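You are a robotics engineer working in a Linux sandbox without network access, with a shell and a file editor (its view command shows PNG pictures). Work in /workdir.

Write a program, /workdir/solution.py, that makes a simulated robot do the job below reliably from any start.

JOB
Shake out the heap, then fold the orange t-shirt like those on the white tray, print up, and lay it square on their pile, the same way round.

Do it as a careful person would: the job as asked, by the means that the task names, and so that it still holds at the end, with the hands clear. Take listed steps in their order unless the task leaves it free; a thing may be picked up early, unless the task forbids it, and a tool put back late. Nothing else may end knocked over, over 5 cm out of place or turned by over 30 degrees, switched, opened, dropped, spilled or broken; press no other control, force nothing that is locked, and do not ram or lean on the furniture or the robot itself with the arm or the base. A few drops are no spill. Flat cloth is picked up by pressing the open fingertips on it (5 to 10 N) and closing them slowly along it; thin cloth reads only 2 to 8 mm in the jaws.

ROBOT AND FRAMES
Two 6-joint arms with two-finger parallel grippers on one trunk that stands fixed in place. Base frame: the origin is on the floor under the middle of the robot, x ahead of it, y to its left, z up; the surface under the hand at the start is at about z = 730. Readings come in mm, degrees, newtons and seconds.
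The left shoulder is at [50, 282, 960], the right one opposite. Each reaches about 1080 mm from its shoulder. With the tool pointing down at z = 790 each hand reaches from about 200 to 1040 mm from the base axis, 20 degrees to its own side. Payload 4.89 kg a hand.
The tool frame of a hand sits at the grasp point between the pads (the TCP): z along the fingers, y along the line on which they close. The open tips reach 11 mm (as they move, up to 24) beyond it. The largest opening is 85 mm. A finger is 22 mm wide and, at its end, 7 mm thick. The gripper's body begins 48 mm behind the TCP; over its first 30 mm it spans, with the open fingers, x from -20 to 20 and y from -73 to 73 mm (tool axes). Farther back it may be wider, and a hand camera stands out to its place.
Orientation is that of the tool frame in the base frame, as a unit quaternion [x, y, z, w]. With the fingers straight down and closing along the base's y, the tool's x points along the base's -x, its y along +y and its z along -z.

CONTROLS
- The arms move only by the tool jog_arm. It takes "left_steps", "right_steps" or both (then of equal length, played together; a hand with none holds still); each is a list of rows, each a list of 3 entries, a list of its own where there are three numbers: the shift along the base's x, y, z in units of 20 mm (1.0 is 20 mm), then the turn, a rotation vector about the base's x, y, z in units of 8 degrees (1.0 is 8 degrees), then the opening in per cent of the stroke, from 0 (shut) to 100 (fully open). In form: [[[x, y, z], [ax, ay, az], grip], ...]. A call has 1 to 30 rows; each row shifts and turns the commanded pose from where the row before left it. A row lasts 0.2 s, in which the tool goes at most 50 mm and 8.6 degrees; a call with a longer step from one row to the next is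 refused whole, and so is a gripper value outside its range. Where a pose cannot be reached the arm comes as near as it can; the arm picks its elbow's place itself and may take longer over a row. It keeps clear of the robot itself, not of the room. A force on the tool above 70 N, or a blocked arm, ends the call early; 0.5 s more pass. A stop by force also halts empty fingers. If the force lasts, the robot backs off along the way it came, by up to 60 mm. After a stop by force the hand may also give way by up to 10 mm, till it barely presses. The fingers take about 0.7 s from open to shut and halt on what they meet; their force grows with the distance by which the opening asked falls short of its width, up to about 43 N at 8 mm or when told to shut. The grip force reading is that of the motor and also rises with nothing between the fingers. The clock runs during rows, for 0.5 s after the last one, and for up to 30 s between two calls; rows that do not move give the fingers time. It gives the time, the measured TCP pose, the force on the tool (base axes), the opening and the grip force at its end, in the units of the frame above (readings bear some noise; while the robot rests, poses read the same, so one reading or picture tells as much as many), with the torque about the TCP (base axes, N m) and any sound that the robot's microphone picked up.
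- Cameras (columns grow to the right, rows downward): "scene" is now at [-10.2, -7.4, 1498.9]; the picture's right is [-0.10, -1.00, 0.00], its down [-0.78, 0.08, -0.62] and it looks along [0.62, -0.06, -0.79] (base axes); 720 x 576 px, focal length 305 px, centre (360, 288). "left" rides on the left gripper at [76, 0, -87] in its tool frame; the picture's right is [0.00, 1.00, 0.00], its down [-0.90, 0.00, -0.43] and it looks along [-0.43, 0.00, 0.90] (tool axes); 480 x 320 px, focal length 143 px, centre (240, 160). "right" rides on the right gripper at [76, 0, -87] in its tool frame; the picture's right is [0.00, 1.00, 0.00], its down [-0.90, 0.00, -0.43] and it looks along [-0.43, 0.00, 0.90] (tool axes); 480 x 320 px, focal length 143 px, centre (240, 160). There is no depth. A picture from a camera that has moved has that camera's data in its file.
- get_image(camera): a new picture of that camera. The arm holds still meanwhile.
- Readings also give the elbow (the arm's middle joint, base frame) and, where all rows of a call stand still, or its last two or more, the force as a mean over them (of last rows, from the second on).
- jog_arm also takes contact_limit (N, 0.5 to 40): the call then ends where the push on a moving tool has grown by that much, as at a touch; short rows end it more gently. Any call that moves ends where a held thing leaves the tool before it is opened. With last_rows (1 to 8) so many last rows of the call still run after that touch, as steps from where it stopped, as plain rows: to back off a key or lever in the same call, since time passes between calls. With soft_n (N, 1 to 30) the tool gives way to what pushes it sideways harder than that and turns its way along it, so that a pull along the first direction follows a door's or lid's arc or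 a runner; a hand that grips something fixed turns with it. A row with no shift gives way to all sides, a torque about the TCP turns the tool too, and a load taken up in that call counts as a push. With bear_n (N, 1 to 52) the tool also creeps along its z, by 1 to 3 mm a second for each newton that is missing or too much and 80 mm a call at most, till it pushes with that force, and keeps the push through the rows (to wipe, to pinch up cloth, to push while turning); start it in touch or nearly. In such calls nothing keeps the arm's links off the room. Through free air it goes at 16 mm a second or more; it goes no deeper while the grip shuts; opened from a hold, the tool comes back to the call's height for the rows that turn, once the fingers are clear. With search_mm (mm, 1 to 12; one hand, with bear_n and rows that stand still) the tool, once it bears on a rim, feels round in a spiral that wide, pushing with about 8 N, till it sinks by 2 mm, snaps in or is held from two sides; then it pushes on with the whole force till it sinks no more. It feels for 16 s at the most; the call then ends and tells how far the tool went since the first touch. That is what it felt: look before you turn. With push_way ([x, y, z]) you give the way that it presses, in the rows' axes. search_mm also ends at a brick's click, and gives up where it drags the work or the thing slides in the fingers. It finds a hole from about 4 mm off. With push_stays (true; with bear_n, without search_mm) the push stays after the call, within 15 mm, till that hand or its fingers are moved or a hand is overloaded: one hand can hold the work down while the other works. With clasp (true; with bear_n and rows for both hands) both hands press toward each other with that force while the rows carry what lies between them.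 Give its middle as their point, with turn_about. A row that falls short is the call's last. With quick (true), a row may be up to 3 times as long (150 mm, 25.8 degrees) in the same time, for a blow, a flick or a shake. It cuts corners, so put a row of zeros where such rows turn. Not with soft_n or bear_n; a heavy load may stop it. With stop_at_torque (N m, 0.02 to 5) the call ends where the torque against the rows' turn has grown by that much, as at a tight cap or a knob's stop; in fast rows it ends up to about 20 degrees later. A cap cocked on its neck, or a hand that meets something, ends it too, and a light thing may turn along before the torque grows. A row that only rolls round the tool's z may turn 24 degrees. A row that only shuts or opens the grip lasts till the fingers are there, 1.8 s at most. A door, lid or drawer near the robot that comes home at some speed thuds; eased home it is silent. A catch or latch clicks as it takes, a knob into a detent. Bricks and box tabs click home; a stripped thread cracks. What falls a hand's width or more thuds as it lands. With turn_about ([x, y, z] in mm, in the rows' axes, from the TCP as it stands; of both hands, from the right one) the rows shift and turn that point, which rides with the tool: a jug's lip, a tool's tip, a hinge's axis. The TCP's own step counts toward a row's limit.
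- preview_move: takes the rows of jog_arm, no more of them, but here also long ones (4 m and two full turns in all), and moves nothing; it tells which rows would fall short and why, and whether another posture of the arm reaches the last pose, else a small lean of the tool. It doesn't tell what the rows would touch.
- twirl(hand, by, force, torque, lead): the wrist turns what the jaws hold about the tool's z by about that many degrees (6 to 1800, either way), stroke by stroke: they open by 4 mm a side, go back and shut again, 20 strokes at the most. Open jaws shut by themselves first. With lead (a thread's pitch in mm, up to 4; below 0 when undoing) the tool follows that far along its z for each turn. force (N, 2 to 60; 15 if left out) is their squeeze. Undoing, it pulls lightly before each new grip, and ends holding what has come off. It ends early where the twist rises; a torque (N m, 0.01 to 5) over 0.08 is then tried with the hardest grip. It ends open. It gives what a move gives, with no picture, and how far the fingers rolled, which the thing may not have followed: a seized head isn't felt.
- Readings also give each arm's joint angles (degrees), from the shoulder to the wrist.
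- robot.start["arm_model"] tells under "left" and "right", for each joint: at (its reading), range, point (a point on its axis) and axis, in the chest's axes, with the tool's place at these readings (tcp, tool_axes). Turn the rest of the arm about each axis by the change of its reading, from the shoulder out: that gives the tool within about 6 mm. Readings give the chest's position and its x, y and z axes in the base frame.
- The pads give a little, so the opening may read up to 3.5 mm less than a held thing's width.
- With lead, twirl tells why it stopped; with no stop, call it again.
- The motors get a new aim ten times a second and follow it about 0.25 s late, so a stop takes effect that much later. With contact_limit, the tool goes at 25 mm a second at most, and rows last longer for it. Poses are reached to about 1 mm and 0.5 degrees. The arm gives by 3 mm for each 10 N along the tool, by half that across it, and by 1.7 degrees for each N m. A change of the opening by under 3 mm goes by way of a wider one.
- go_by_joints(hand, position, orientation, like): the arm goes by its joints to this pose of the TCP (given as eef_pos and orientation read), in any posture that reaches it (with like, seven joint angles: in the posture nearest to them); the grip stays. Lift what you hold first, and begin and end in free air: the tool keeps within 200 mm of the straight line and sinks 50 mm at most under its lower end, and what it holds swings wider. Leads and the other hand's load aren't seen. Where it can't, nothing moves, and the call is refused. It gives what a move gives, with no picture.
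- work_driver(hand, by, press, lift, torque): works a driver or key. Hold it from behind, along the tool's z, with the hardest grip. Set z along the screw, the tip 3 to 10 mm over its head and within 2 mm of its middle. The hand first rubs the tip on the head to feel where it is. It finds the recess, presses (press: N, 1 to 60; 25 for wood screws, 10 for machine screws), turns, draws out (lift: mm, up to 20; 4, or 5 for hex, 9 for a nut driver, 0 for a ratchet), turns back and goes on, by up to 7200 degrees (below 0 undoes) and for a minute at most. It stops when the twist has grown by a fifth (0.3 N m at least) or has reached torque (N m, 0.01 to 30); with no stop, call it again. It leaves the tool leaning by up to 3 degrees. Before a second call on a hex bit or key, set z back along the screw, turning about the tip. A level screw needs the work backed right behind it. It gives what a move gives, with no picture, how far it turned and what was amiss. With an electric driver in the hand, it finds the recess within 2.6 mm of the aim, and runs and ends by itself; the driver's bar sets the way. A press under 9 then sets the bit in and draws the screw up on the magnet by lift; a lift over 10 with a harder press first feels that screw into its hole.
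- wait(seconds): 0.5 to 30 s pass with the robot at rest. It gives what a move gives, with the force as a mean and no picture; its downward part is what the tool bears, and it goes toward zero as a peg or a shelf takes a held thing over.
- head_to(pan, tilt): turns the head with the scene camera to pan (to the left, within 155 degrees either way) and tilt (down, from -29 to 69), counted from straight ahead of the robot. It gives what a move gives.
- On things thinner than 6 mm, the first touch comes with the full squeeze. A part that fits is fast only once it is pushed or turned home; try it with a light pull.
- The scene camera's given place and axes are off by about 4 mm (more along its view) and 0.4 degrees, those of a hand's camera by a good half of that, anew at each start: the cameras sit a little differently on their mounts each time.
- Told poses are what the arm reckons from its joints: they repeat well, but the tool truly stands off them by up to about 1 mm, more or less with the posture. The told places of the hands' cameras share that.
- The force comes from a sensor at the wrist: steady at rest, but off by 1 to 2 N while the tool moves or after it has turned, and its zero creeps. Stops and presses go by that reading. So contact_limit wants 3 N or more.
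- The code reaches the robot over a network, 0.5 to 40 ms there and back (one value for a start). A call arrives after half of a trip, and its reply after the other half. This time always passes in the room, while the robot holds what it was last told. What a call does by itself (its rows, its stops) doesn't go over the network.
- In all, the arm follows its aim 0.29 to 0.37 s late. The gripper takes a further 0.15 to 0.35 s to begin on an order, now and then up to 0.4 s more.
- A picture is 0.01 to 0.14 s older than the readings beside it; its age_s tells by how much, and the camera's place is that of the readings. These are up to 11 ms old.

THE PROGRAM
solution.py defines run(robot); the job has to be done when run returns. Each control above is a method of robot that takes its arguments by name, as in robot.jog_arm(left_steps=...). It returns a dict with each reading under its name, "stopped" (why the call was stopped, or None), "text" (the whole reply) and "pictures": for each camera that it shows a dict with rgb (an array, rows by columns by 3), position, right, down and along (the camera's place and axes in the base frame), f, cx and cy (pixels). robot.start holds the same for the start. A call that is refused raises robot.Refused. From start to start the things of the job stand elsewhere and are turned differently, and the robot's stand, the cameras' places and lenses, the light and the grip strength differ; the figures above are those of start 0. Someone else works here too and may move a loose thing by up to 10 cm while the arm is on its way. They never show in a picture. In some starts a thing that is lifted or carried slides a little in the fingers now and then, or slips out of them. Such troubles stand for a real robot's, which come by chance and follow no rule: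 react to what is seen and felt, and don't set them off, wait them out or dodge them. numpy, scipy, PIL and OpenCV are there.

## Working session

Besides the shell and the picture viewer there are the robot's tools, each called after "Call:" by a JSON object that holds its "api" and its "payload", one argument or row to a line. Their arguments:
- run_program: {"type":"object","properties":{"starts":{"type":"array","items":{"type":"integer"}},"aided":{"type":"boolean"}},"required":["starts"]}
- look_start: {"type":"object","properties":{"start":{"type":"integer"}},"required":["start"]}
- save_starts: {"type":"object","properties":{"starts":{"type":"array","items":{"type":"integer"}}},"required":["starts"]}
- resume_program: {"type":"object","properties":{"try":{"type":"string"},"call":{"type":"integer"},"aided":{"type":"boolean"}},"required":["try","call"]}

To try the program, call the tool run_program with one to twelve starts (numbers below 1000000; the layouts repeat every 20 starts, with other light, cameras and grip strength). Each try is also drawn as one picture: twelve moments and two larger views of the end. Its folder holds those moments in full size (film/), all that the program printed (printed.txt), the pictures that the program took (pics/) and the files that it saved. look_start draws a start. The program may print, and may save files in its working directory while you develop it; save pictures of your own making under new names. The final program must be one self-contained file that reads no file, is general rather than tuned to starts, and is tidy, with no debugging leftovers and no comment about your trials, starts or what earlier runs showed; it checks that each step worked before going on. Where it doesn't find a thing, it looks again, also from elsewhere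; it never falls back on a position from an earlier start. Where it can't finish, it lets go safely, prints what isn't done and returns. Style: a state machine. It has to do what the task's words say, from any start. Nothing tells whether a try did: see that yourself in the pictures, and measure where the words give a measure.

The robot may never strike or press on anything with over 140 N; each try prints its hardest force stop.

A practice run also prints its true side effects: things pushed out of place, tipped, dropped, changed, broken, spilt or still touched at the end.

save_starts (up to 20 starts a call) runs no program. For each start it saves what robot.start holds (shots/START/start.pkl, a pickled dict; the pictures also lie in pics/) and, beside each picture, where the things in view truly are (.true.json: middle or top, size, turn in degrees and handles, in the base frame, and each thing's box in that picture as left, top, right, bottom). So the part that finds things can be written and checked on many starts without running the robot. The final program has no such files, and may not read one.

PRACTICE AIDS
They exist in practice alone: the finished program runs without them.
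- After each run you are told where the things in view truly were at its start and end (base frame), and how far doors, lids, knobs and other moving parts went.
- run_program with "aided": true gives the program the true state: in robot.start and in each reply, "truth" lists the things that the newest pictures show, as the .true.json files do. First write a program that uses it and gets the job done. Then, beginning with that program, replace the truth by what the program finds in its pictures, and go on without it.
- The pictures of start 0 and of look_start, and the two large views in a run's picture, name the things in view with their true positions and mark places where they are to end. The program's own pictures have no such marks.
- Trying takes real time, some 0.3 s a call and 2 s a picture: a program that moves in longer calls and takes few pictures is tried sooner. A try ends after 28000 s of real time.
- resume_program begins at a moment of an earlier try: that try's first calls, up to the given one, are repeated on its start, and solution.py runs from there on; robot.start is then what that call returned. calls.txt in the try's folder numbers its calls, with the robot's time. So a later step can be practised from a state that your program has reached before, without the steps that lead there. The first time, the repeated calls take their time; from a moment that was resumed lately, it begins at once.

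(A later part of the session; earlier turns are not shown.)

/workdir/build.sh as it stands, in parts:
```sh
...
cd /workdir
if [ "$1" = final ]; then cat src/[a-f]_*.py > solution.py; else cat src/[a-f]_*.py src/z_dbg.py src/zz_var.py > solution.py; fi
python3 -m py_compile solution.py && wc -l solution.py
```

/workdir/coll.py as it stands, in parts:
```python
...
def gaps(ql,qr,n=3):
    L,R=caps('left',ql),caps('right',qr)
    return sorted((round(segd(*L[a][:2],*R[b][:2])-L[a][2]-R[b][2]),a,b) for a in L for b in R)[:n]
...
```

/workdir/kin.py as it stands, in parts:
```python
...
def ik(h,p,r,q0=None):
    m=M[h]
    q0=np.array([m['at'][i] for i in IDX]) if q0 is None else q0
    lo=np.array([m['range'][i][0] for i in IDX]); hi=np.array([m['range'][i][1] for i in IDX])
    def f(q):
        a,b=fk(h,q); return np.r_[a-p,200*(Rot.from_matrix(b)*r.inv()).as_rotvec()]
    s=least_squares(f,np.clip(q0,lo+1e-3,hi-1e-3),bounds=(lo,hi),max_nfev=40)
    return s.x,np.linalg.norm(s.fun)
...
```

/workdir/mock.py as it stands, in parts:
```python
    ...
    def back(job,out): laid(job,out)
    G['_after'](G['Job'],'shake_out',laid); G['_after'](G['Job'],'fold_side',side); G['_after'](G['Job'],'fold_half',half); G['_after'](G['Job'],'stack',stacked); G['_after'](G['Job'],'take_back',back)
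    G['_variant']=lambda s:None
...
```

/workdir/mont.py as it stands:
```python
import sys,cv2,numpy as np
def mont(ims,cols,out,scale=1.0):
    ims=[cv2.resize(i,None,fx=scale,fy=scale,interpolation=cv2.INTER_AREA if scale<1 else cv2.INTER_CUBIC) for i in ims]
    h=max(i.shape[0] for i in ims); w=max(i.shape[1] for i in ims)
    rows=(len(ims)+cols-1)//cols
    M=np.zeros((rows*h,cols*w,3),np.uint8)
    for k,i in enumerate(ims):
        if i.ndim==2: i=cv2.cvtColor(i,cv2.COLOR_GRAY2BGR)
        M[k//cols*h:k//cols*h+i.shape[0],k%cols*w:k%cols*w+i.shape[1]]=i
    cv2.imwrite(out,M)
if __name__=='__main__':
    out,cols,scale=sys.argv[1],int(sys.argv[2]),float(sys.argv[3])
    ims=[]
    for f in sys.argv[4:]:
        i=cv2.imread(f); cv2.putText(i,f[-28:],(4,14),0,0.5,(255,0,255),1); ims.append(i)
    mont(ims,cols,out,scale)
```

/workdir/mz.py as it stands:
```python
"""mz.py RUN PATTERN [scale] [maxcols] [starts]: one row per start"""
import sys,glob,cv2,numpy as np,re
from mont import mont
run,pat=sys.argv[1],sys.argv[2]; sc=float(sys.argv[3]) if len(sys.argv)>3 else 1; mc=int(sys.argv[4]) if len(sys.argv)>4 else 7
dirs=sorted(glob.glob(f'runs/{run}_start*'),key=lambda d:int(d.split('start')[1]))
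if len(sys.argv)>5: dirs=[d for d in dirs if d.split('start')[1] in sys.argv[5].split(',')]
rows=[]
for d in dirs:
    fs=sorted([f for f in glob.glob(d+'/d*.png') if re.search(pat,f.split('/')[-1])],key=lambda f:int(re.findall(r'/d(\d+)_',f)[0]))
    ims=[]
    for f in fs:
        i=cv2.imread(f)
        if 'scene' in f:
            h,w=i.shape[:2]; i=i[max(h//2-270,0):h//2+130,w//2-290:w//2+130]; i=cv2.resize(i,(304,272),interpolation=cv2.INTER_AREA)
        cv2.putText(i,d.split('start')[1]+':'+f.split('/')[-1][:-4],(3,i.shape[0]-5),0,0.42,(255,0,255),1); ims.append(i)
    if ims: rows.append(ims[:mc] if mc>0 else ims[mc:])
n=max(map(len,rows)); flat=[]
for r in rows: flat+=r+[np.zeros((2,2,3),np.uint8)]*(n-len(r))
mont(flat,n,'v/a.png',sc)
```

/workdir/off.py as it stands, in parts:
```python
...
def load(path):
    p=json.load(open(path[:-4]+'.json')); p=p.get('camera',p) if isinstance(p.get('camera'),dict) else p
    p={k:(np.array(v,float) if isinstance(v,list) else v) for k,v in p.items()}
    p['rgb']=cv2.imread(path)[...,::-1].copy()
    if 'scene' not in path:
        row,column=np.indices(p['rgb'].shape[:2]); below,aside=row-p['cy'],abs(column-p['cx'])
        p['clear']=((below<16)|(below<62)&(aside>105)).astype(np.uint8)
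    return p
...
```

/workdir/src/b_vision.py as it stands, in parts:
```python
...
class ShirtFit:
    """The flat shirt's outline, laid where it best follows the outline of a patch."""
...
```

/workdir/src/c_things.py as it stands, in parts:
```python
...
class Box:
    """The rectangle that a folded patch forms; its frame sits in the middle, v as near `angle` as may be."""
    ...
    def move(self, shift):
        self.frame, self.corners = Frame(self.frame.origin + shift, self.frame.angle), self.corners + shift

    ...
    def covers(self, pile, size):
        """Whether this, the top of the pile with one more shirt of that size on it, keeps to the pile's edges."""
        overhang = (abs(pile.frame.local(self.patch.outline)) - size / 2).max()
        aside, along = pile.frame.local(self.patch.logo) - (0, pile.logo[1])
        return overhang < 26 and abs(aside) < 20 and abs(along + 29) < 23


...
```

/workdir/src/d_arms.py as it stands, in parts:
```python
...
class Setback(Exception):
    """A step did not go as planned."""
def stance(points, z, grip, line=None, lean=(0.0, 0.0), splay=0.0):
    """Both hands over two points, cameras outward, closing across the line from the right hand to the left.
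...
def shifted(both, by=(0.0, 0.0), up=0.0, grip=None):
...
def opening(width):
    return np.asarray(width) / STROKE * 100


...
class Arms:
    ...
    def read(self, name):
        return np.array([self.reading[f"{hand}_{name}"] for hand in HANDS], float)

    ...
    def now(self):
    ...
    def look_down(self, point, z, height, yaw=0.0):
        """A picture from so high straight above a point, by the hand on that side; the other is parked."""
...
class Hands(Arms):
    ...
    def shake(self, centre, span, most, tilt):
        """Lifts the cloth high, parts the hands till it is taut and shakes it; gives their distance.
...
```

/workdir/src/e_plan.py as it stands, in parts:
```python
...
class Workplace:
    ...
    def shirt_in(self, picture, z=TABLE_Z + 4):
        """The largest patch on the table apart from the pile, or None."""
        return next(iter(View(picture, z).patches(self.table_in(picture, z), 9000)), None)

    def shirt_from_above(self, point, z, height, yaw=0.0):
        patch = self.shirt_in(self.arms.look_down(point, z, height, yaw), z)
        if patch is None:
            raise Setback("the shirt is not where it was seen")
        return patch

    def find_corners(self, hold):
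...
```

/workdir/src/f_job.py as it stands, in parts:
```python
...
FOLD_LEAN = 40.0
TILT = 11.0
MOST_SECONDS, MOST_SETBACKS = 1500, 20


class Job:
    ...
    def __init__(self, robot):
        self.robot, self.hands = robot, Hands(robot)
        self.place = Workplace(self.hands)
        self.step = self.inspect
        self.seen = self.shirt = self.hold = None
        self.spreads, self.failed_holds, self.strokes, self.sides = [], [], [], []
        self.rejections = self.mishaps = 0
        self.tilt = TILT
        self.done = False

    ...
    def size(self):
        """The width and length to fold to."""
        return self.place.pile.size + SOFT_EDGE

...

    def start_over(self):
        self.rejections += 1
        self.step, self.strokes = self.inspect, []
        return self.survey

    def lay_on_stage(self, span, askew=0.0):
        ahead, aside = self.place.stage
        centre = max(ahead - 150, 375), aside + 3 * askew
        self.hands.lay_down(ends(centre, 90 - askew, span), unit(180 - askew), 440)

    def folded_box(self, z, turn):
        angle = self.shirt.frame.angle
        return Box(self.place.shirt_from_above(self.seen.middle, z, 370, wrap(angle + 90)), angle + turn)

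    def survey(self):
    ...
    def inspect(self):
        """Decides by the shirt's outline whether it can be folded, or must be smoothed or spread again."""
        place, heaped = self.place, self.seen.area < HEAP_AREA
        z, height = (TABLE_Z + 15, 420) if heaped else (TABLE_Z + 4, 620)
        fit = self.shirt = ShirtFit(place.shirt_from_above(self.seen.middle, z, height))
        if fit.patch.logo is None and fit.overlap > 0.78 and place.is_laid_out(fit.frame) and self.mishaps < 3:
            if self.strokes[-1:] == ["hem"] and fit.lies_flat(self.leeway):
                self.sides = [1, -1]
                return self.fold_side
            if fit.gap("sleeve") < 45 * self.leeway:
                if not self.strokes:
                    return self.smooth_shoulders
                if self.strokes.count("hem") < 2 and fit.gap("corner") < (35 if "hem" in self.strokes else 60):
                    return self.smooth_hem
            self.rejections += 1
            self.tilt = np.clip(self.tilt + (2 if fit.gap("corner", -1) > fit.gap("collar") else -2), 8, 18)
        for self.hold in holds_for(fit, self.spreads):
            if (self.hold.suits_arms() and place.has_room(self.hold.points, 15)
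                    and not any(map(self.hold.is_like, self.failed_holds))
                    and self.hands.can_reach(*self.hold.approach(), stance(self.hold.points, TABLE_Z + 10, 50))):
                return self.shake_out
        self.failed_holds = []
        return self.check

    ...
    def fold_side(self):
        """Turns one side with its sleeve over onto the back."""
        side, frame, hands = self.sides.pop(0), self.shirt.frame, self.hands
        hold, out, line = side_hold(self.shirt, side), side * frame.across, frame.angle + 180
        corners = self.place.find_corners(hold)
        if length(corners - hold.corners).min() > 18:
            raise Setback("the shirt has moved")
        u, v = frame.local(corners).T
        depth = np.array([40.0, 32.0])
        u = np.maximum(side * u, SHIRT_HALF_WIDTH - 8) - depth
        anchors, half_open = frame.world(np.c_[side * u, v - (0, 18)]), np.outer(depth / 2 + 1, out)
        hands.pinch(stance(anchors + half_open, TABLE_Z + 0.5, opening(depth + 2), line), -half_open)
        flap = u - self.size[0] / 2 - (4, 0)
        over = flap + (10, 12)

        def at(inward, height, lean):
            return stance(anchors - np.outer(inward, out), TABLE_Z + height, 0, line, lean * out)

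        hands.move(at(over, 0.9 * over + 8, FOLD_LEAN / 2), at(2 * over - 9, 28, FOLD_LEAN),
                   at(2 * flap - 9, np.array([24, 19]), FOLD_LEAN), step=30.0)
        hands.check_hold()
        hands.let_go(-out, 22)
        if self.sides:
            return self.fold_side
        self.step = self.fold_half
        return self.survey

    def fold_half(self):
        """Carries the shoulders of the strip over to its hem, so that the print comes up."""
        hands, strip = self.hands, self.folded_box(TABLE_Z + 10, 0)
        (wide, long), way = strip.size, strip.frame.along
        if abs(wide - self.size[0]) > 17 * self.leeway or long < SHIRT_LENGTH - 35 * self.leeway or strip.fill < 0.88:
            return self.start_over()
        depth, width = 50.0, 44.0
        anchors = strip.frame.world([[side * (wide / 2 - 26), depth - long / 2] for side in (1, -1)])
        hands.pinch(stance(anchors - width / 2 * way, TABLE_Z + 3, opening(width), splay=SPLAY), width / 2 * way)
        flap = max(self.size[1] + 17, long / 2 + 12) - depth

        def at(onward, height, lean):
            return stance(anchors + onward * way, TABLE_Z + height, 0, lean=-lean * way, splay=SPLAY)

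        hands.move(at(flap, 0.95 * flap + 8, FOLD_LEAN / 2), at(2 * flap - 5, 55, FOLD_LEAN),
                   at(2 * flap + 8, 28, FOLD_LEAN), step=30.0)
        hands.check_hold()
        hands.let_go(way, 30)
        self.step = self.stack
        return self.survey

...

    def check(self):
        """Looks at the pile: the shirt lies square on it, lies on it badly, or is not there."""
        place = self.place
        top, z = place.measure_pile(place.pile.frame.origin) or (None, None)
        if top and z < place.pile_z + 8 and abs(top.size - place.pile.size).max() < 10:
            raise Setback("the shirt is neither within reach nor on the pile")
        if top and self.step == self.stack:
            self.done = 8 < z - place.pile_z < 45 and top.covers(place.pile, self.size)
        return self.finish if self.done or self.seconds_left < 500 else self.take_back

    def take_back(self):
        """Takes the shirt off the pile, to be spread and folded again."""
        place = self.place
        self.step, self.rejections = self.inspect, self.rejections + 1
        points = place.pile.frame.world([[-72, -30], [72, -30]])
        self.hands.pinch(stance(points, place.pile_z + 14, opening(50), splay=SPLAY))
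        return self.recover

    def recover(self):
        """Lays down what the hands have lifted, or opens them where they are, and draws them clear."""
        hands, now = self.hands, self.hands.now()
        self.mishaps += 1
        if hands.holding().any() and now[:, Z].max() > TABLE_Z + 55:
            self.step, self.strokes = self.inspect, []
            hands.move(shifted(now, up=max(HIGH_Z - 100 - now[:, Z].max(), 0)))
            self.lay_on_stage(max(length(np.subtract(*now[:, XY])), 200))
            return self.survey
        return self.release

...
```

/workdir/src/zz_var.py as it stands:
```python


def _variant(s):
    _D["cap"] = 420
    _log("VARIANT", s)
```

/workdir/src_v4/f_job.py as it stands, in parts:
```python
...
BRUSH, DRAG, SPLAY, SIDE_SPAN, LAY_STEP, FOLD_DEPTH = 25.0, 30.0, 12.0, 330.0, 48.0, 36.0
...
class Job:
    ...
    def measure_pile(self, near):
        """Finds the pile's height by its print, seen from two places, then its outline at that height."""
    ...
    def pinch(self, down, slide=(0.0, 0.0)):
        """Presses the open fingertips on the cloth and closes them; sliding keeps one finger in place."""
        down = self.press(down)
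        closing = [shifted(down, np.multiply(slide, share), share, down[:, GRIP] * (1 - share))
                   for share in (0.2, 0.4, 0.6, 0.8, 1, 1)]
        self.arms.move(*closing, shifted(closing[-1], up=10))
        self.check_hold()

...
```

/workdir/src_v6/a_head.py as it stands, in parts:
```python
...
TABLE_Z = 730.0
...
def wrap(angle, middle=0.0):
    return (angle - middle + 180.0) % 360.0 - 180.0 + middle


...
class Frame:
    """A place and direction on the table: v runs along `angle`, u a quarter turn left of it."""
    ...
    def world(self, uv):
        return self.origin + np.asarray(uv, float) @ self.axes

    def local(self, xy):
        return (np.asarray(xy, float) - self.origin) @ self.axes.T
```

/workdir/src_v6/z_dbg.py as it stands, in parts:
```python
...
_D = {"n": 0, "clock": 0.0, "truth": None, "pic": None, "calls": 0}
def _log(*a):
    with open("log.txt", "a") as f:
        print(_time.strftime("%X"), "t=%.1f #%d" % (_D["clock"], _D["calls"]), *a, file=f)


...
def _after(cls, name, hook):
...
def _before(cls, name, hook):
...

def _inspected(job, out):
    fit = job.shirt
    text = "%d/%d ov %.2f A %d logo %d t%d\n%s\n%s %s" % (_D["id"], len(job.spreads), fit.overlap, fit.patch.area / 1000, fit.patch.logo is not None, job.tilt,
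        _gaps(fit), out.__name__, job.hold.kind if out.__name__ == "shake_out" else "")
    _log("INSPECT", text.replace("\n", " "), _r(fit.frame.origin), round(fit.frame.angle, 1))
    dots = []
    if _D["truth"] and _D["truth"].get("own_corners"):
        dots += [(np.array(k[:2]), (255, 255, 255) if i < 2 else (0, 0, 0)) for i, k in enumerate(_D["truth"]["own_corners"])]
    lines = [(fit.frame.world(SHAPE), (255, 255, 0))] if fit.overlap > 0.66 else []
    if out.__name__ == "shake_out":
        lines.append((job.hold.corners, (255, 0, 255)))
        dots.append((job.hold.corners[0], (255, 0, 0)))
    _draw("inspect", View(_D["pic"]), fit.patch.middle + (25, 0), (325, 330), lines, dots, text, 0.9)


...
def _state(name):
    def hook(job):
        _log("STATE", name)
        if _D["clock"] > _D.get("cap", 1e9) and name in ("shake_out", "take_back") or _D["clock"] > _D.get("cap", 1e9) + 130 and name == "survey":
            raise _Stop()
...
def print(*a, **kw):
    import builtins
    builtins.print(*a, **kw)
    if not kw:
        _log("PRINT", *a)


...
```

View /workdir/v/a.png

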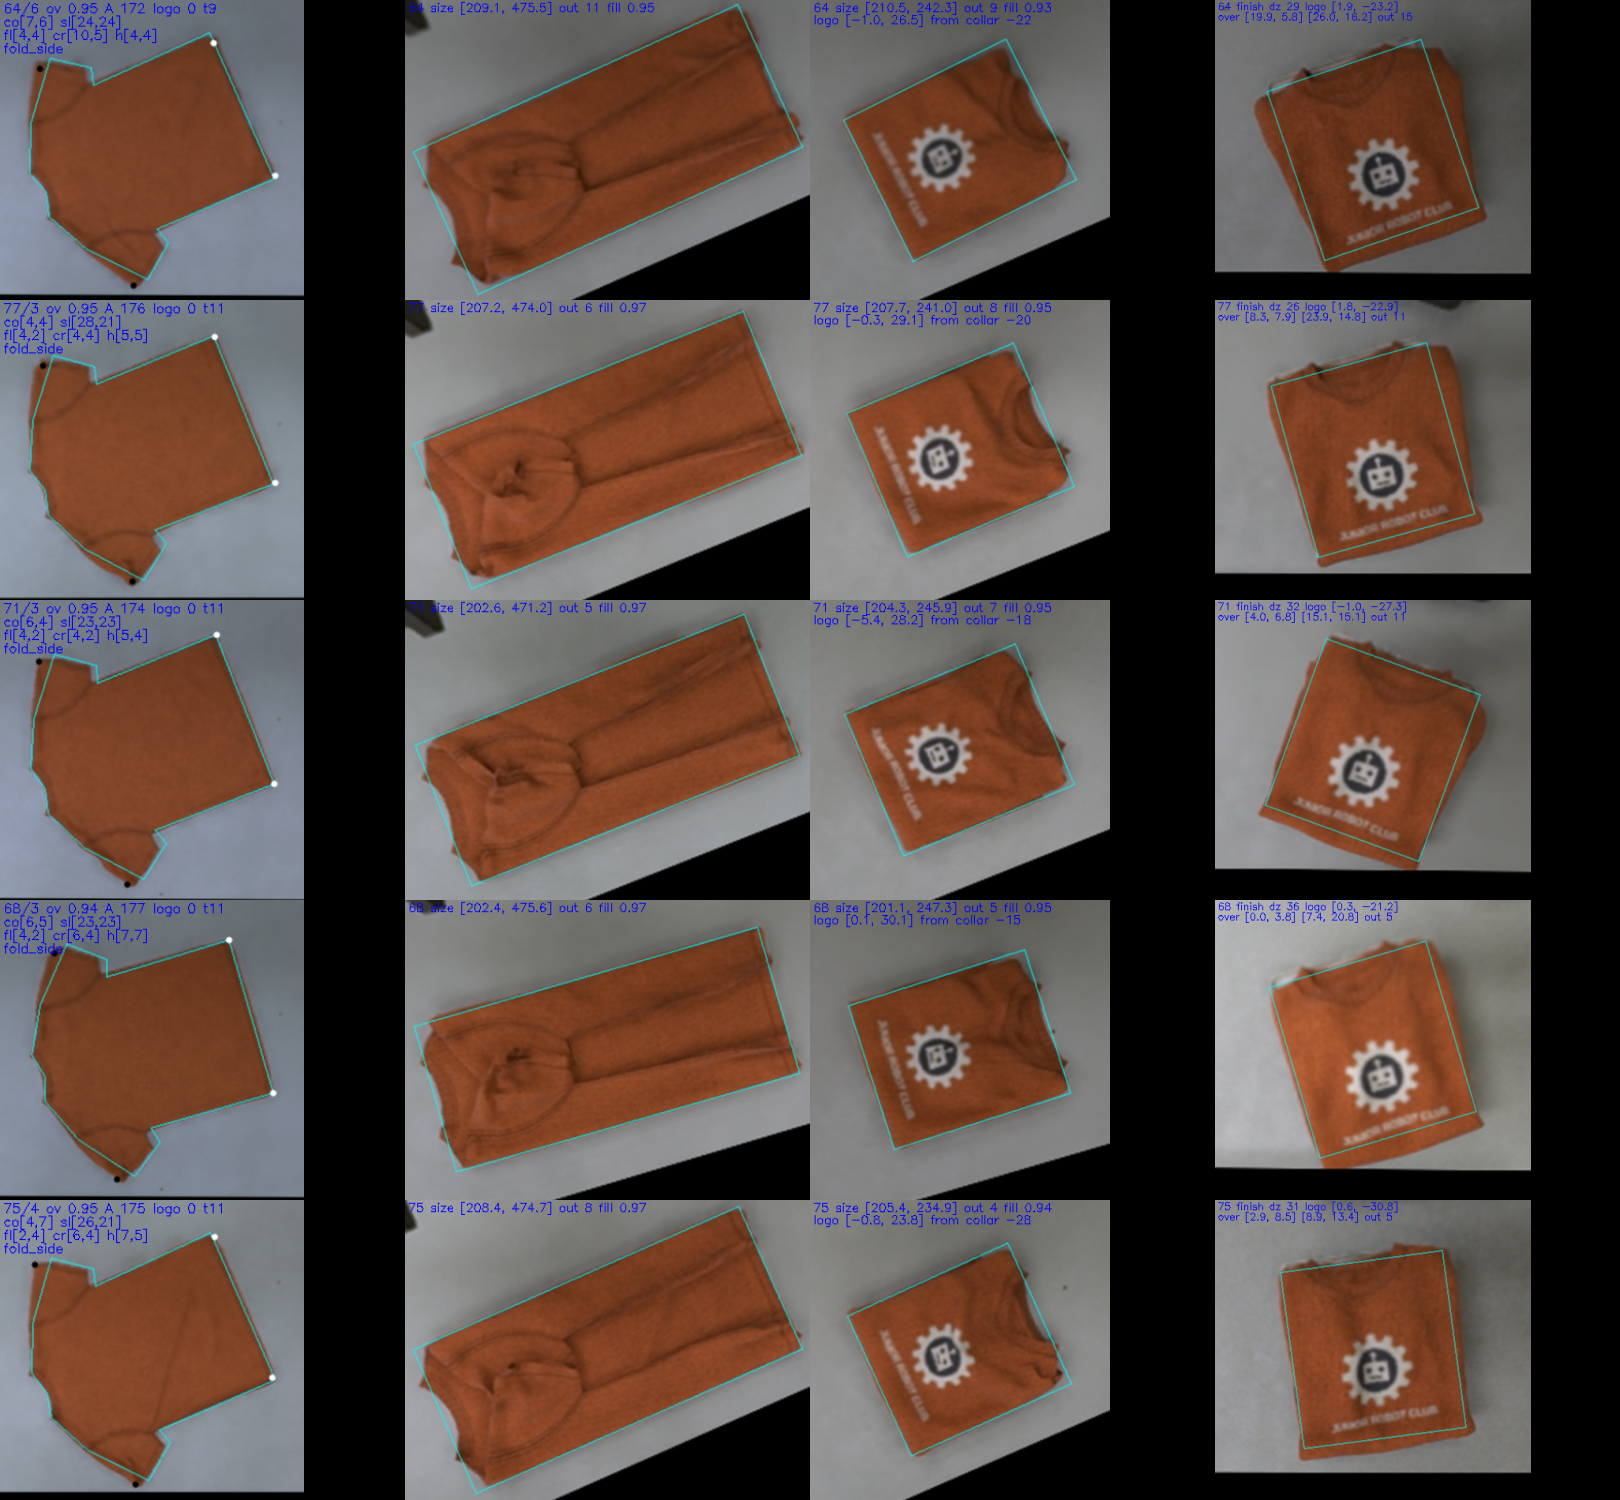

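```bash
cd /workdir; python3 - <<'EOF'
import re,numpy as np,glob,cv2,sys
from mont import mont
ims=[]
for s in (64,77,71,73,78,79,70,72,76,68,74,75):
    L=open(f'runs/021_start{s}/log.txt').read().split('\n')
    k=max(i for i,l in enumerate(L) if 'SHIFT' in l)
    T=eval(L[k-1].split('pic right ')[1])
    j=[l for l in L[:k] if '  jog' in l][-1]
    P=[np.array(eval(x)) for x in re.findall(r'\((\[[^\]]*\]),',j)]
    mid=(P[0]+P[1])/2; a=(P[1]-P[0])[:2]; a/=np.linalg.norm(a); b=np.array([a[1],-a[0]])
    f=lambda p:[int((np.array(p[:2])-mid[:2])@a),int((np.array(p[:2])-mid[:2])@b),int(p[2]-mid[2])]
    print(s,'corners',[f(p) for p in T['corners']],'sleeves',[f(p) for p in T['own_corners'][2:]],'neck',f(T['neck']),'z',int(mid[2]))
EOF
ls runs/021_start64/film; grep -n "" runs/021_start64/calls.txt | sed -n 186,196p
```

```text
64 corners [[-108, 13, -216], [98, 18, -128], [120, -50, -205], [-96, -45, -215]] sleeves [[26, 5, -187], [1, 0, -170]] neck [6, -29, -237] z 1094
77 corners [[-100, 16, -180], [98, 17, -166], [109, -41, -216], [-98, -40, -221]] sleeves [[8, 13, -169], [18, -12, -172]] neck [5, -21, -245] z 1094
71 corners [[98, 16, -62], [118, -48, -206], [-85, -58, -225], [-99, 4, -19]] sleeves [[42, 13, -172], [-45, 7, -133]] neck [8, -27, -240] z 1092
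73 corners [[-90, 21, -110], [115, 14, -52], [109, -49, -214], [-110, -30, -214]] sleeves [[32, 20, -169], [-26, 6, -150]] neck [13, -21, -236] z 1086
78 corners [[99, 12, -83], [106, -43, -232], [-93, -58, -227], [-104, 20, -165]] sleeves [[48, 11, -172], [-15, 14, -156]] neck [-5, -21, -251] z 1097
79 corners [[-106, 10, -151], [94, 17, -165], [89, -43, -222], [-99, -59, -228]] sleeves [[61, -2, -168], [-50, 1, -161]] neck [-5, -23, -249] z 1099
70 corners [[115, 5, -175], [94, -49, -225], [-93, -67, -218], [-99, 12, -48]] sleeves [[1, 16, -177], [-68, -9, -129]] neck [-10, -20, -239] z 1095
72 corners [[105, 13, -104], [92, -41, -228], [-102, -53, -217], [-106, 7, -27]] sleeves [[22, 19, -174], [3, 6, -163]] neck [-6, -12, -244] z 1099
76 corners [[90, 28, -177], [103, -37, -222], [-76, -64, -212], [-106, 2, -27]] sleeves [[24, 17, -147], [-40, 0, -141]] neck [-6, -1, -231] z 1085
68 corners [[-97, 10, -108], [102, 4, -31], [99, -59, -217], [-101, -41, -228]] sleeves [[29, 1, -160], [-70, 0, -156]] neck [2, -24, -245] z 1100
74 corners [[-101, 19, -161], [98, 11, -130], [97, -39, -223], [-97, -48, -218]] sleeves [[52, 13, -166], [-71, 7, -145]] neck [-10, -8, -247] z 1087
75 corners [[-104, 2, -22], [103, 14, -83], [97, -38, -214], [-78, -60, -211]] sleeves [[38, 10, -151], [-42, 12, -141]] neck [-7, -1, -235] z 1087
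00_0s.png
01_27s.png
02_47s.png
03_71s.png
04_94s.png
05_121s.png
06_165s.png
07_194s.png
08_228s.png
09_263s.png
10_319s.png
11_362s.png
186:186 333.3 s jog_arm
187:187 334.4 s jog_arm
188:188 336.5 s jog_arm
189:189 342.2 s jog_arm
190:190 342.2 s get_image
191:191 342.3 s get_image
192:192 346.4 s jog_arm
193:193 348.3 s jog_arm
194:194 352.0 s jog_arm
195:195 352.0 s get_image
196:196 353.8 s jog_arm
```

```bash
cd /workdir; grep -E "t=(4[0-9]|5[0-9]|6[0-9])\.[0-9] " runs/021_start78/log.txt | grep -v "  pic" | cut -c10-260 | head -20; python3 mz.py 021 'inspect' 0.62 8 70,64,78,75,76,79
```

```text
t=43.8 #25   jog 16 {}  ([426.2, 399.6, 766.7], 3.1, [-0.6, -2.3, -0.7]) ([354.8, 131.3, 766.9], 7.3, [-1.0, 0.8, 0.5]) 
t=46.3 #26   jog 6 {}  ([392.4, 409.8, 899.7], 40.0, [-0.4, -1.8, -1.3]) ([321.2, 140.4, 899.8], 40.0, [-1.3, 0.8, -2.0]) 
t=46.3 #26 STATE survey
t=49.3 #27   jog 12 {}  ([520.2, 429.3, 1132.8], 85.1, [-1.0, -1.5, -0.4]) ([519.9, -331.2, 1133.4], 85.1, [-0.8, 1.4, -2.0]) 
t=49.3 #28 STATE inspect
t=52.2 #29   jog 11 {}  ([548.2, 248.1, 1267.7], 85.1, [-0.4, -0.1, 0.0]) ([519.7, -329.4, 1133.3], 85.1, [-1.0, 1.4, -2.5]) 
t=52.2 #31   preview every row is in reach
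t=52.2 #31 INSPECT 78/1 ov 0.43 A 76 logo 0 t11 co[92,8] sl[130,5] fl[196,57] cr[242,118] h[205,138] shake_out corners [535.3, 43.0] 122.8
t=52.2 #31 STATE shake_out
t=57.7 #32   jog 27 {} stopped in row 24 (left hand): the arm was blocked (arm near the other arm); the commanded pose is now the measured one ([559.7, 86.4, 1007.3], 85.1, [-0.4, -2.4, -1.1]) ([337.5, 107.6, 995.1], 85.1, [0.3, 0.0, 0.2]) TEXT clock:
t=57.7 #32 PRINT shake_out: a move was stopped: stopped in row 24 (left hand): the arm was blocked (arm near the other arm); the commanded pose is now the measured one
t=57.7 #32 STATE recover
t=57.7 #33 STATE release
t=58.8 #34   jog 2 {}  ([560.4, 86.0, 1041.7], 85.1, [-0.1, -2.7, -0.8]) ([337.9, 106.2, 1029.7], 85.1, [0.5, -0.3, -0.4]) 
t=58.8 #34 STATE survey
t=62.1 #35   jog 13 {}  ([519.3, 429.4, 1132.9], 85.1, [-0.5, -1.8, -0.5]) ([520.2, -329.4, 1133.2], 85.1, [-1.7, 1.2, -1.6]) 
t=62.1 #36 STATE inspect
t=65.1 #37   jog 11 {}  ([549.1, 247.9, 1267.3], 85.1, [-0.6, -0.7, 0.1]) ([520.0, -330.5, 1133.2], 85.1, [-1.2, 1.4, -2.0]) 
t=65.1 #39   preview every row is in reach
t=65.1 #39 INSPECT 78/1 ov 0.43 A 76 logo 0 t11 co[92,8] sl[129,6] fl[196,58] cr[241,119] h[206,139] shake_out corners [535.1, 42.8] 122.9
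```

View /workdir/v/a.png

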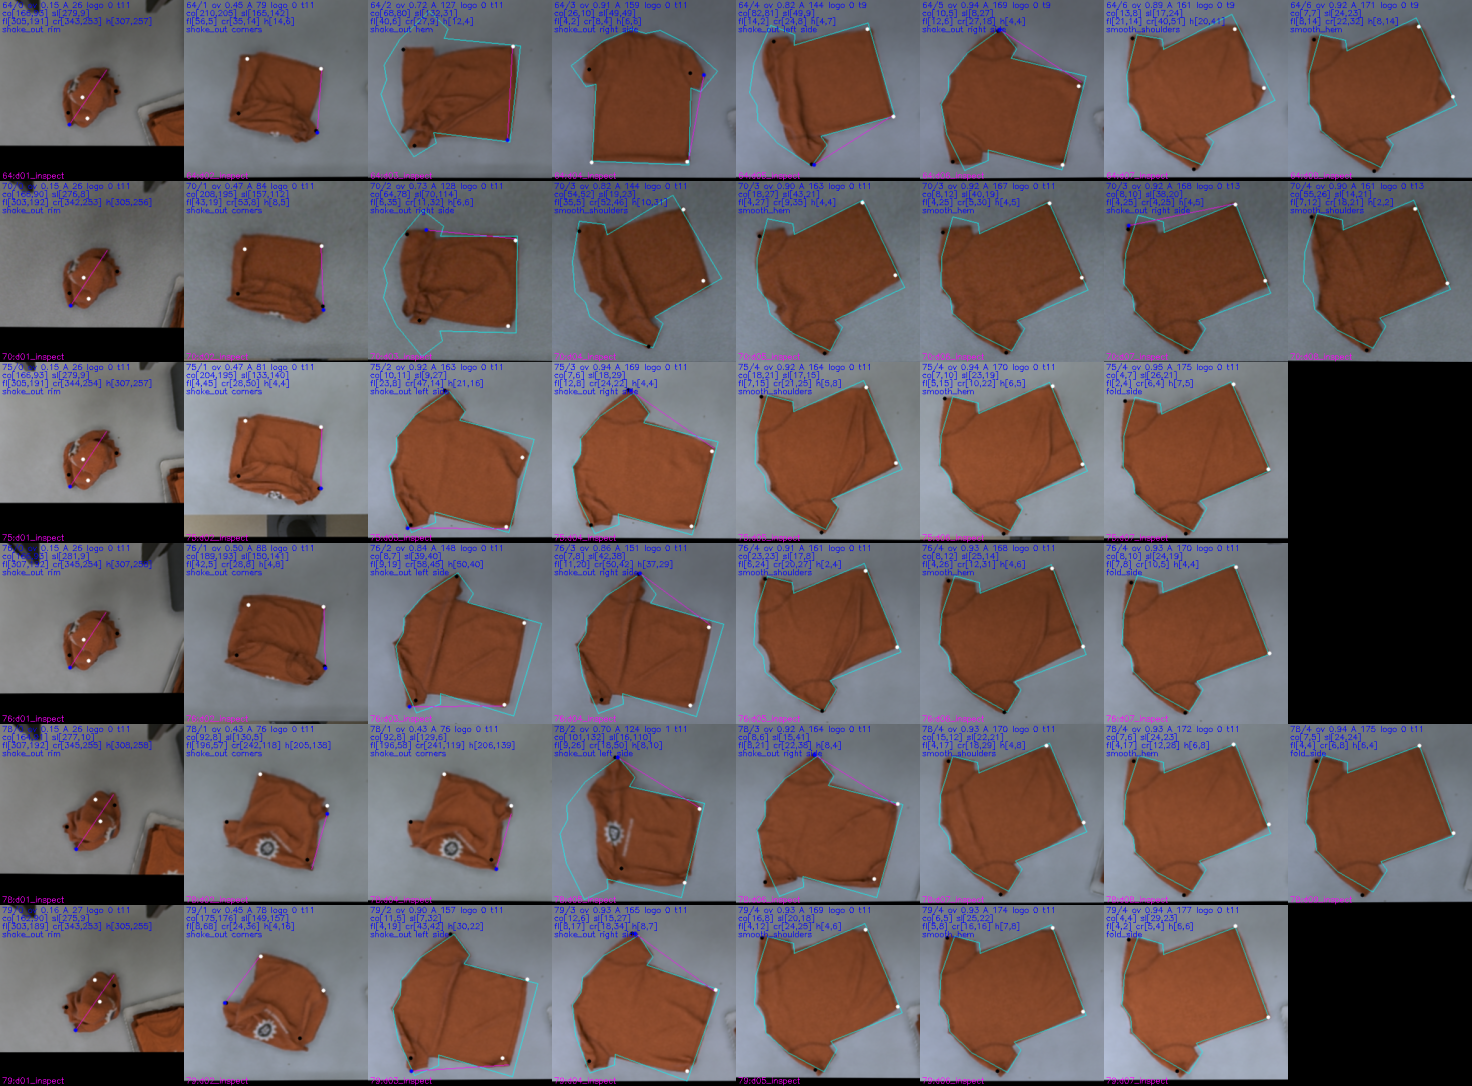

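```bash
cd /workdir; cat coll.py | head -40; sed -n 1,30p kin.py; cat > t11.py <<'EOF'
import numpy as np,pickle,kin,coll
G={}; exec(''.join(open(f'src/{n}').read() for n in ('a_head.py','b_vision.py','c_things.py','d_arms.py')),G)
st=pickle.load(open('shots/41/start.pkl','rb'))
def gap(both,via=8):
    q={h:np.array(st[h+'_joint angles'])[kin.IDX] for h in('left','right')}
    path=G['between'](G['PARKED'],both,via)
    for k,h in enumerate(('left','right')):
        tr=G['within_reach'](path[:,k],G['SHOULDERS'][k]); R=G['tool_turns'](tr); c=tr[:,:3]-23*R.apply([0,0,1])
        for i in range(via): q[h],e=kin.ik(h,c[i],R[i],q[h])
    return coll.gaps(q['left'],q['right'],1)[0]
print('78:',gap(G['stance']([[560,86],[337,107]],980,100)),gap(G['stance']([[560,86],[337,107]],850,100)))
for c in ((450,100),(450,280),(600,100),(600,280),(600,-50)):
  for span in (150,200,260):
    print(c,span,[int(min(gap(G['stance'](G['ends'](c,l,span),z,100))[0] for z in (960,))) for l in (-20,-5,10,25,45,135,155,170,185,200,215)])
EOF
timeout 500 python3 t11.py
```

```text
import numpy as np, kin, re, glob
from scipy.spatial.transform import Rotation as Rot
def caps(h,q):
    pos,rot,P=kin.fk(h,q,True)
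    off=P[1]-P[0]; n=off/np.linalg.norm(off)      # toward the inside
    elbow_in=P[2]+n*131; z=rot[:,2]; w3=P[5]; w2=P[4]; w1=P[3]
    ax5=(w3-w2)/np.linalg.norm(w3-w2)
    w3c=pos-z*242+0*z
    C={'shoulder':(P[0],P[1]+n*10,62),'upper':(P[1],elbow_in,56),'elbow':(P[2],elbow_in+n*10,62),'fore':(P[2],w1,45),'w1':(w1-n*15,w2,42),'w2':(w2-ax5*15,w3c,42),'w3':(w3c-z*15,pos-z*130,42),'grip':(pos-z*130,pos-z*55,42),'cam':(pos-z*110,pos+rot@np.array([76,0,-87]),20)}
    return C
def segd(a,b,c,d):
    t=np.linspace(0,1,25)[:,None]; p=a+(b-a)*t; v=d-c; s=np.clip((p-c)@v/(v@v),0,1)[:,None]
    return np.linalg.norm(p-c-s*v,axis=1).min()
def gaps(ql,qr,n=3):
    L,R=caps('left',ql),caps('right',qr)
    return sorted((round(segd(*L[a][:2],*R[b][:2])-L[a][2]-R[b][2]),a,b) for a in L for b in R)[:n]
if __name__=='__main__':
    pos,rot,P=kin.fk('left',np.array([3.93,4.93,92.37,97.42,90.02,3.94]),True); print(P,pos)
    for f in sorted(glob.glob('runs/008*/log.txt')):
        n=0
        for l in open(f):
            if 'TEXT' in l and n<3:
                m=re.findall(r'\(\[([-\d., ]+)\], ',l); o=re.search(r'left_orientation: (\[.*?\])',l)
                pl,pr=np.array(eval(m[0])),np.array(eval(m[1])); rl=Rot.from_quat(eval(o[1]))
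                yaw=(rl*Rot.from_quat([0,1,0,0]).inv()).as_rotvec(degrees=True)
                line=np.degrees(np.arctan2(*(pl-pr)[1::-1]))
                rr=Rot.from_rotvec([0,0,np.radians(line)])*Rot.from_quat([0,1,0,0])
                if pl[1]<0: rr=Rot.from_rotvec(12*np.array([np.sin(np.radians(line)),-np.cos(np.radians(line)),0]),degrees=True)*rr
                ql=kin.follow('left',[(pl,rl)],verbose=False); qr=kin.follow('right',[(pr,rr)],verbose=False)
                print(f[5:17],pl,pr,gaps(ql,qr)); n+=1
import pickle,numpy as np
from scipy.spatial.transform import Rotation as Rot
from scipy.optimize import least_squares
from base import down
M=pickle.load(open('/workdir/shots/0/start.pkl','rb'))['arm_model']
IDX=[0,1,3,4,5,6]
def fk(h,q,pts=False):
    m=M[h]; R=np.eye(3); t=np.zeros(3); P=[]
    for k,i in enumerate(IDX):
        a=np.array(m['axis'][i]); p=np.array(m['point'][i])
        P.append(R@p+t+[0,0,960])
        r=Rot.from_rotvec(a*np.radians(q[k]-m['at'][i])).as_matrix()
        t=R@(p-r@p)+t; R=R@r
    pos=R@np.array(m['tcp'])+t+[0,0,960]; rot=R@np.array(m['tool_axes']).T
    return (pos,rot,np.array(P)) if pts else (pos,rot)
def ik(h,p,r,q0=None):
    m=M[h]
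    q0=np.array([m['at'][i] for i in IDX]) if q0 is None else q0
    lo=np.array([m['range'][i][0] for i in IDX]); hi=np.array([m['range'][i][1] for i in IDX])
    def f(q):
        a,b=fk(h,q); return np.r_[a-p,200*(Rot.from_matrix(b)*r.inv()).as_rotvec()]
    s=least_squares(f,np.clip(q0,lo+1e-3,hi-1e-3),bounds=(lo,hi),max_nfev=40)
    return s.x,np.linalg.norm(s.fun)
def follow(h,poses,q=None,n=6,verbose=True):
    if q is None: q=np.array([M[h]['at'][i] for i in IDX])
    for p,r in poses:
        p0,r0=fk(h,q); r0=Rot.from_matrix(r0); v=(r*r0.inv()).as_rotvec(); worst=0
        for k in range(1,n+1):
            q,e=ik(h,p0+(np.array(p)-p0)*k/n,Rot.from_rotvec(v*k/n)*r0,q); worst=max(worst,e)
        if verbose: print(h,p,'q',q.round(0),'err %.1f worst %.1f'%(e,worst),'pts',fk(h,q,True)[2][2:].round(0).tolist())
78: (37, 'w2', 'w3') (37, 'w2', 'w3')
(450, 100) 150 [-44, -30, -7, 18, 47, 63, 46, 24, -2, -26, -43]
(450, 100) 200 [6, 14, 31, 53, 87, 111, 86, 60, 36, 17, 6]
(450, 100) 260 [60, 72, 85, 104, 134, 167, 135, 110, 90, 74, 64]
(450, 280) 150 [-40, -44, -40, -21, 10, 66, 58, 41, 17, -9, -37]
(450, 280) 200 [-9, 6, 8, 20, 46, 116, 103, 80, 54, 24, -8]
(450, 280) 260 [-10, 36, 67, 76, 96, 176, 156, 130, 100, 64, 29]
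(600, 100) 150 [-44, -36, -15, 10, 42, 59, 37, 12, -14, -36, -45]
(600, 100) 200 [6, 10, 25, 47, 81, 105, 75, 49, 27, 11, 5]
(600, 100) 260 [35, 69, 81, 99, 129, 159, 124, 101, 82, 61, 36]
(600, 280) 150 [-39, -44, -39, -20, 13, 66, 57, 38, 13, -18, -52]
(600, 280) 200 [-15, 6, 8, 22, 49, 116, 100, 75, 42, 1, -44]
(600, 280) 260 [-24, 28, 68, 77, 100, 174, 151, 117, 74, 24, -29]
(600, -50) 150 [-39, -19, 6, 32, 56, 48, 18, -8, -31, -44, -37]
(600, -50) 200 [8, 22, 43, 68, 101, 89, 54, 31, 14, 6, 3]
(600, -50) 260 [68, 78, 96, 118, 152, 137, 105, 85, 71, 50, -6]
```

```bash
cd /workdir; python3 - <<'EOF'
import re,glob,numpy as np
out=[]
for f in sorted(glob.glob('runs/0[12][0-9]_start*/log.txt')):
    if f[5:8] not in('019','021','013','012','011'): continue
    L=open(f).read().split('\n'); st=None; kind=None
    for i,l in enumerate(L):
        if 'STATE' in l: st=l.split()[-1]; first=True
        m=re.search(r'shake_out (rim|corners|hem|left side|right side) ',l)
        if m: kind=m[1]
        if st=='shake_out' and '  jog' in l and first:
            first=False
            P=[np.array(eval(x)) for x in re.findall(r'\((\[[^\]]*\]),',l)][:2]
            d=(P[0]-P[1])[:2]; line=(np.degrees(np.arctan2(d[1],d[0]))+90)%360-90; sp=np.linalg.norm(d)
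            out.append((round(sp-1.6*abs(line-100)),f[5:16],kind,round(line),round(sp),((P[0]+P[1])/2)[:2].round().tolist(),'BLOCKED' if 'blocked' in l else ''))
for o in sorted(out)[:22]: print(o)
print(len(out))
EOF
```

```text
(54, '021_start78', 'corners', -5, 223, [449.0, 97.0], 'BLOCKED')
(64, '019_start49', 'corners', 186, 202, [483.0, 42.0], '')
(64, '021_start73', 'corners', 179, 190, [488.0, 40.0], '')
(66, '011_start14', 'corners', 5, 218, [472.0, 238.0], '')
(66, '019_start47', 'corners', 180, 194, [471.0, 30.0], '')
(76, '019_start46', 'corners', 179, 202, [441.0, 31.0], '')
(76, '021_start76', 'corners', 180, 205, [476.0, 23.0], '')
(77, '021_start72', 'corners', 176, 199, [428.0, 43.0], '')
(79, '021_start75', 'corners', 178, 205, [480.0, 32.0], '')
(81, '019_start52', 'corners', 177, 205, [471.0, 43.0], '')
(81, '021_start78', 'corners', 166, 187, [440.0, 109.0], '')
(82, '019_start50', 'corners', 179, 208, [466.0, 28.0], '')
(85, '021_start70', 'corners', 181, 214, [466.0, 38.0], '')
(86, '019_start44', 'corners', 178, 211, [476.0, 30.0], '')
(87, '019_start45', 'corners', 178, 212, [443.0, 28.0], '')
(89, '021_start64', 'corners', 175, 209, [466.0, 33.0], '')
(91, '019_start59', 'corners', 19, 222, [645.0, -49.0], '')
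(104, '011_start20', 'corners', 163, 205, [520.0, 274.0], '')
(108, '019_start40', 'corners', 150, 188, [565.0, 281.0], '')
(109, '011_start22', 'rim', 146, 182, [663.0, -0.0], '')
(109, '019_start59', 'corners', 152, 193, [540.0, 312.0], '')
(111, '011_start14', 'corners', 155, 199, [520.0, 265.0], '')
154
```

```bash
cd /workdir; cp -r src src_v7; python3 - <<'EOF'
def sub(path, old, new):
    s=open(path).read(); assert s.count(old)==1,(path,old,s.count(old)); open(path,'w').write(s.replace(old,new))
sub('src/c_things.py','''        overhang = (abs(pile.frame.local(self.patch.outline)) - size / 2).max()
        aside, along = pile.frame.local(self.patch.logo) - (0, pile.logo[1])
        return overhang < 26 and abs(aside) < 20 and abs(along + 29) < 23''',
'''        outline = pile.frame.local(self.patch.outline)
        aside, along = pile.frame.local(self.patch.logo) - (0, pile.logo[1])
        return ((abs(outline) < size / 2 + 26).all() and np.ptp(outline[:, 0]) < size[0] + 36
                and self.stick_out < 15 and abs(aside) < 20 and abs(along + 29) < 23)''')
sub('src/f_job.py','flap = u - self.size[0] / 2 - (4, 0)','flap = u - self.size[0] / 2 + (0.5, -1)')
sub('src/f_job.py','self.seen = self.shirt = self.hold = None','self.seen = self.shirt = self.hold = self.collar = None')
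sub('src/f_job.py','''    def start_over(self):
        self.rejections += 1
        self.step, self.strokes = self.inspect, []
        return self.survey
''','''    def reject(self, collar, angle, z):
        """Turns down a fold whose collar lies there, at that height."""
        self.rejections += 1
        self.collar = Frame(collar, angle), z
        return self.unfold
''')
sub('src/f_job.py','''strip.fill < 0.88:
            return self.start_over()''','''strip.fill < 0.88:
            return self.reject(strip.corners[:2].mean(0), strip.frame.angle, TABLE_Z + 3)''')
sub('src/f_job.py','''self.leeway):
            return self.start_over()''','''self.leeway):
            return self.reject(packet.corners[:2].mean(0), packet.frame.angle, TABLE_Z + 3)''')
s=open('src/f_job.py').read()
a=s.index('    def check(self):'); b=s.index('    def recover(self):')
s=s[:a]+'''    def check(self):
        """Looks at the pile: the shirt lies square on it, lies on it badly, or is not there."""
        place, pile = self.place, self.place.pile
        top, z = place.measure_pile(pile.frame.origin) or (None, None)
        if top and z < place.pile_z + 8 and abs(top.size - pile.size).max() < 10:
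            raise Setback("the shirt is neither within reach nor on the pile")
        just_laid = bool(top) and self.step == self.stack
        self.done = just_laid and 8 < z - place.pile_z < 45 and top.covers(pile, self.size)
        if self.done or self.seconds_left < 500:
            return self.finish
        collar = top.patch.logo - COLLAR_TO_LOGO * pile.frame.along if just_laid else pile.frame.world((0, -32))
        return self.reject(collar, pile.frame.angle, place.pile_z + 10)

    def unfold(self):
        """Lifts a badly folded or badly laid shirt by its shoulders and shakes it out, to start afresh."""
        (collar, z), hands = self.collar, self.hands
        self.step, self.strokes = self.inspect, []
        points = sorted(collar.world([[-85, 32], [85, 32]]), key=lambda point: -point[1])
        hands.pinch(stance(points, z, opening(40), splay=SPLAY))
        hands.move(shifted(hands.now(), up=150))
        self.lay_on_stage(hands.shake(self.place.stage - (20, 0), 170, 170, 0))
        self.spreads.append("rim")
        return self.survey

'''+s[b:]
s=s.replace('TILT = 11.0\n','TILT = 11.0\nCOLLAR_TO_LOGO = 146.0\n')
open('src/f_job.py','w').write(s)
s=open('src/z_dbg.py').read().replace('"take_back"','"unfold"'); open('src/z_dbg.py','w').write(s)
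s=open('mock.py').read().replace("'take_back'","'unfold'"); open('mock.py','w').write(s)
open('src/zz_var.py','w').write('''

def _variant(s):
    _D["cap"] = 560
    mode = ["pile", "packet", "strip", "pile", "slip", "pile"][s % 6]
    _log("VARIANT", s, mode)
    once = [True]

    def veto(cls, name):
        inner = getattr(cls, name)

        def outer(self, *a):
            out = inner(self, *a)
            _log("GATE", name, out)
            return out and not (once and once.pop())
        setattr(cls, name, outer)
    if mode == "pile":
        veto(Box, "covers")
    if mode == "packet":
        veto(Box, "is_like")
    if mode == "strip":
        def spoil(job, box, z, turn):
            if not turn and once and once.pop():
                box.fill = 0.5
        _after(Job, "folded_box", spoil)
    if mode == "slip":
        def slip(place):
            if once and once.pop():
                hands = place.arms
                hands.move(shifted(hands.now(), grip=[40, 0]))
                hands.move(shifted(hands.now(), grip=[40, 0]))
                raise Setback("test slip")
        _before(Workplace, "pile_shift", slip)
''')
EOF
./build.sh; timeout 400 python3 mock.py 43 47 2>&1 | cut -c1-150 | grep -E "END|CHECK|!!! UN|Error|done|Done|PRINT|rror" | head -20
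```

```text
1293 solution.py
Not done: the shirt is not folded and not laid on the pile.
END 43 407.0999999999995
t=259.1 #155 CHECK 43 unfold dz 19 logo [40.2, -31.9] over [-5.6, 15.2] [47.8, 12.8] out 2 TRUE None
t=270.6 #164 PRINT unfold: the fingertips do not bear on the cloth
t=278.9 #170 PRINT inspect: the shirt is not where it was seen
t=285.8 #176 PRINT inspect: the shirt is not where it was seen
t=292.7 #182 PRINT inspect: the shirt is not where it was seen
t=299.6 #188 PRINT inspect: the shirt is not where it was seen
t=306.5 #194 PRINT inspect: the shirt is not where it was seen
t=313.4 #200 PRINT inspect: the shirt is not where it was seen
t=320.3 #206 PRINT inspect: the shirt is not where it was seen
t=327.2 #212 PRINT inspect: the shirt is not where it was seen
t=334.1 #218 PRINT inspect: the shirt is not where it was seen
t=341.0 #224 PRINT inspect: the shirt is not where it was seen
t=347.9 #230 PRINT inspect: the shirt is not where it was seen
t=354.8 #236 PRINT inspect: the shirt is not where it was seen
t=361.7 #242 PRINT inspect: the shirt is not where it was seen
t=368.6 #248 PRINT inspect: the shirt is not where it was seen
t=375.5 #254 PRINT inspect: the shirt is not where it was seen
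t=382.4 #260 PRINT inspect: the shirt is not where it was seen
```

```bash
cd /workdir; python3 - <<'EOF'
def sub(path, old, new):
    s=open(path).read(); assert s.count(old)==1,(path,old,s.count(old)); open(path,'w').write(s.replace(old,new))
sub('src/f_job.py','''        collar = top.patch.logo - COLLAR_TO_LOGO * pile.frame.along if just_laid else pile.frame.world((0, -32))
        return self.reject(collar, pile.frame.angle, place.pile_z + 10)''',
'''        collar = pile.frame.local(top.patch.logo)[1] - COLLAR_TO_LOGO if just_laid else -32
        collar = pile.frame.world((0, np.clip(collar, -pile.size[1] / 2 - 3, 0)))
        return self.reject(collar, pile.frame.angle, place.pile_z + 10)''')
sub('src/e_plan.py','''        patch = self.shirt_in(self.arms.look_down(point, z, height, yaw), z)
        if patch is None:
            raise Setback("the shirt is not where it was seen")
        return patch
''','''        return self.shirt_in(self.arms.look_down(point, z, height, yaw), z)
''')
sub('src/f_job.py','''        return Box(self.place.shirt_from_above(self.seen.middle, z, 370, wrap(angle + 90)), angle + turn)
''','''        patch = self.place.shirt_from_above(self.seen.middle, z, 370, wrap(angle + 90))
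        if patch is None:
            raise Setback("the shirt is not where it was seen")
        return Box(patch, angle + turn)
''')
sub('src/f_job.py','''        fit = self.shirt = ShirtFit(place.shirt_from_above(self.seen.middle, z, height))
''','''        patch = place.shirt_from_above(self.seen.middle, z, height)
        if patch is None:
            return self.check
        fit = self.shirt = ShirtFit(patch)
''')
sub('src/z_dbg.py','''def _inspected(job, out):
    fit = job.shirt
''','''def _inspected(job, out):
    fit = job.shirt
    if fit is None:
        return
''')
EOF
./build.sh; timeout 500 python3 mock.py 43 2>&1 | cut -c1-150 | grep -E "END|CHECK|!!! UN|Error|done|Done|PRINT|rror" | head -12
```

```text
1299 solution.py
Done: the shirt is folded and lies square on the pile.
END 43 413.40000000000003
t=259.1 #155 CHECK 43 unfold dz 19 logo [40.2, -31.9] over [-5.6, 15.2] [47.8, 12.8] out 2 TRUE None
t=404.9 #231 CHECK 43 finish dz 19 logo [0.3, -31.7] over [7.2, 14.9] [7.7, 12.5] out 1 TRUE None
t=413.4 #235 PRINT Done: the shirt is folded and lies square on the pile.
t=413.4 #235 END
```

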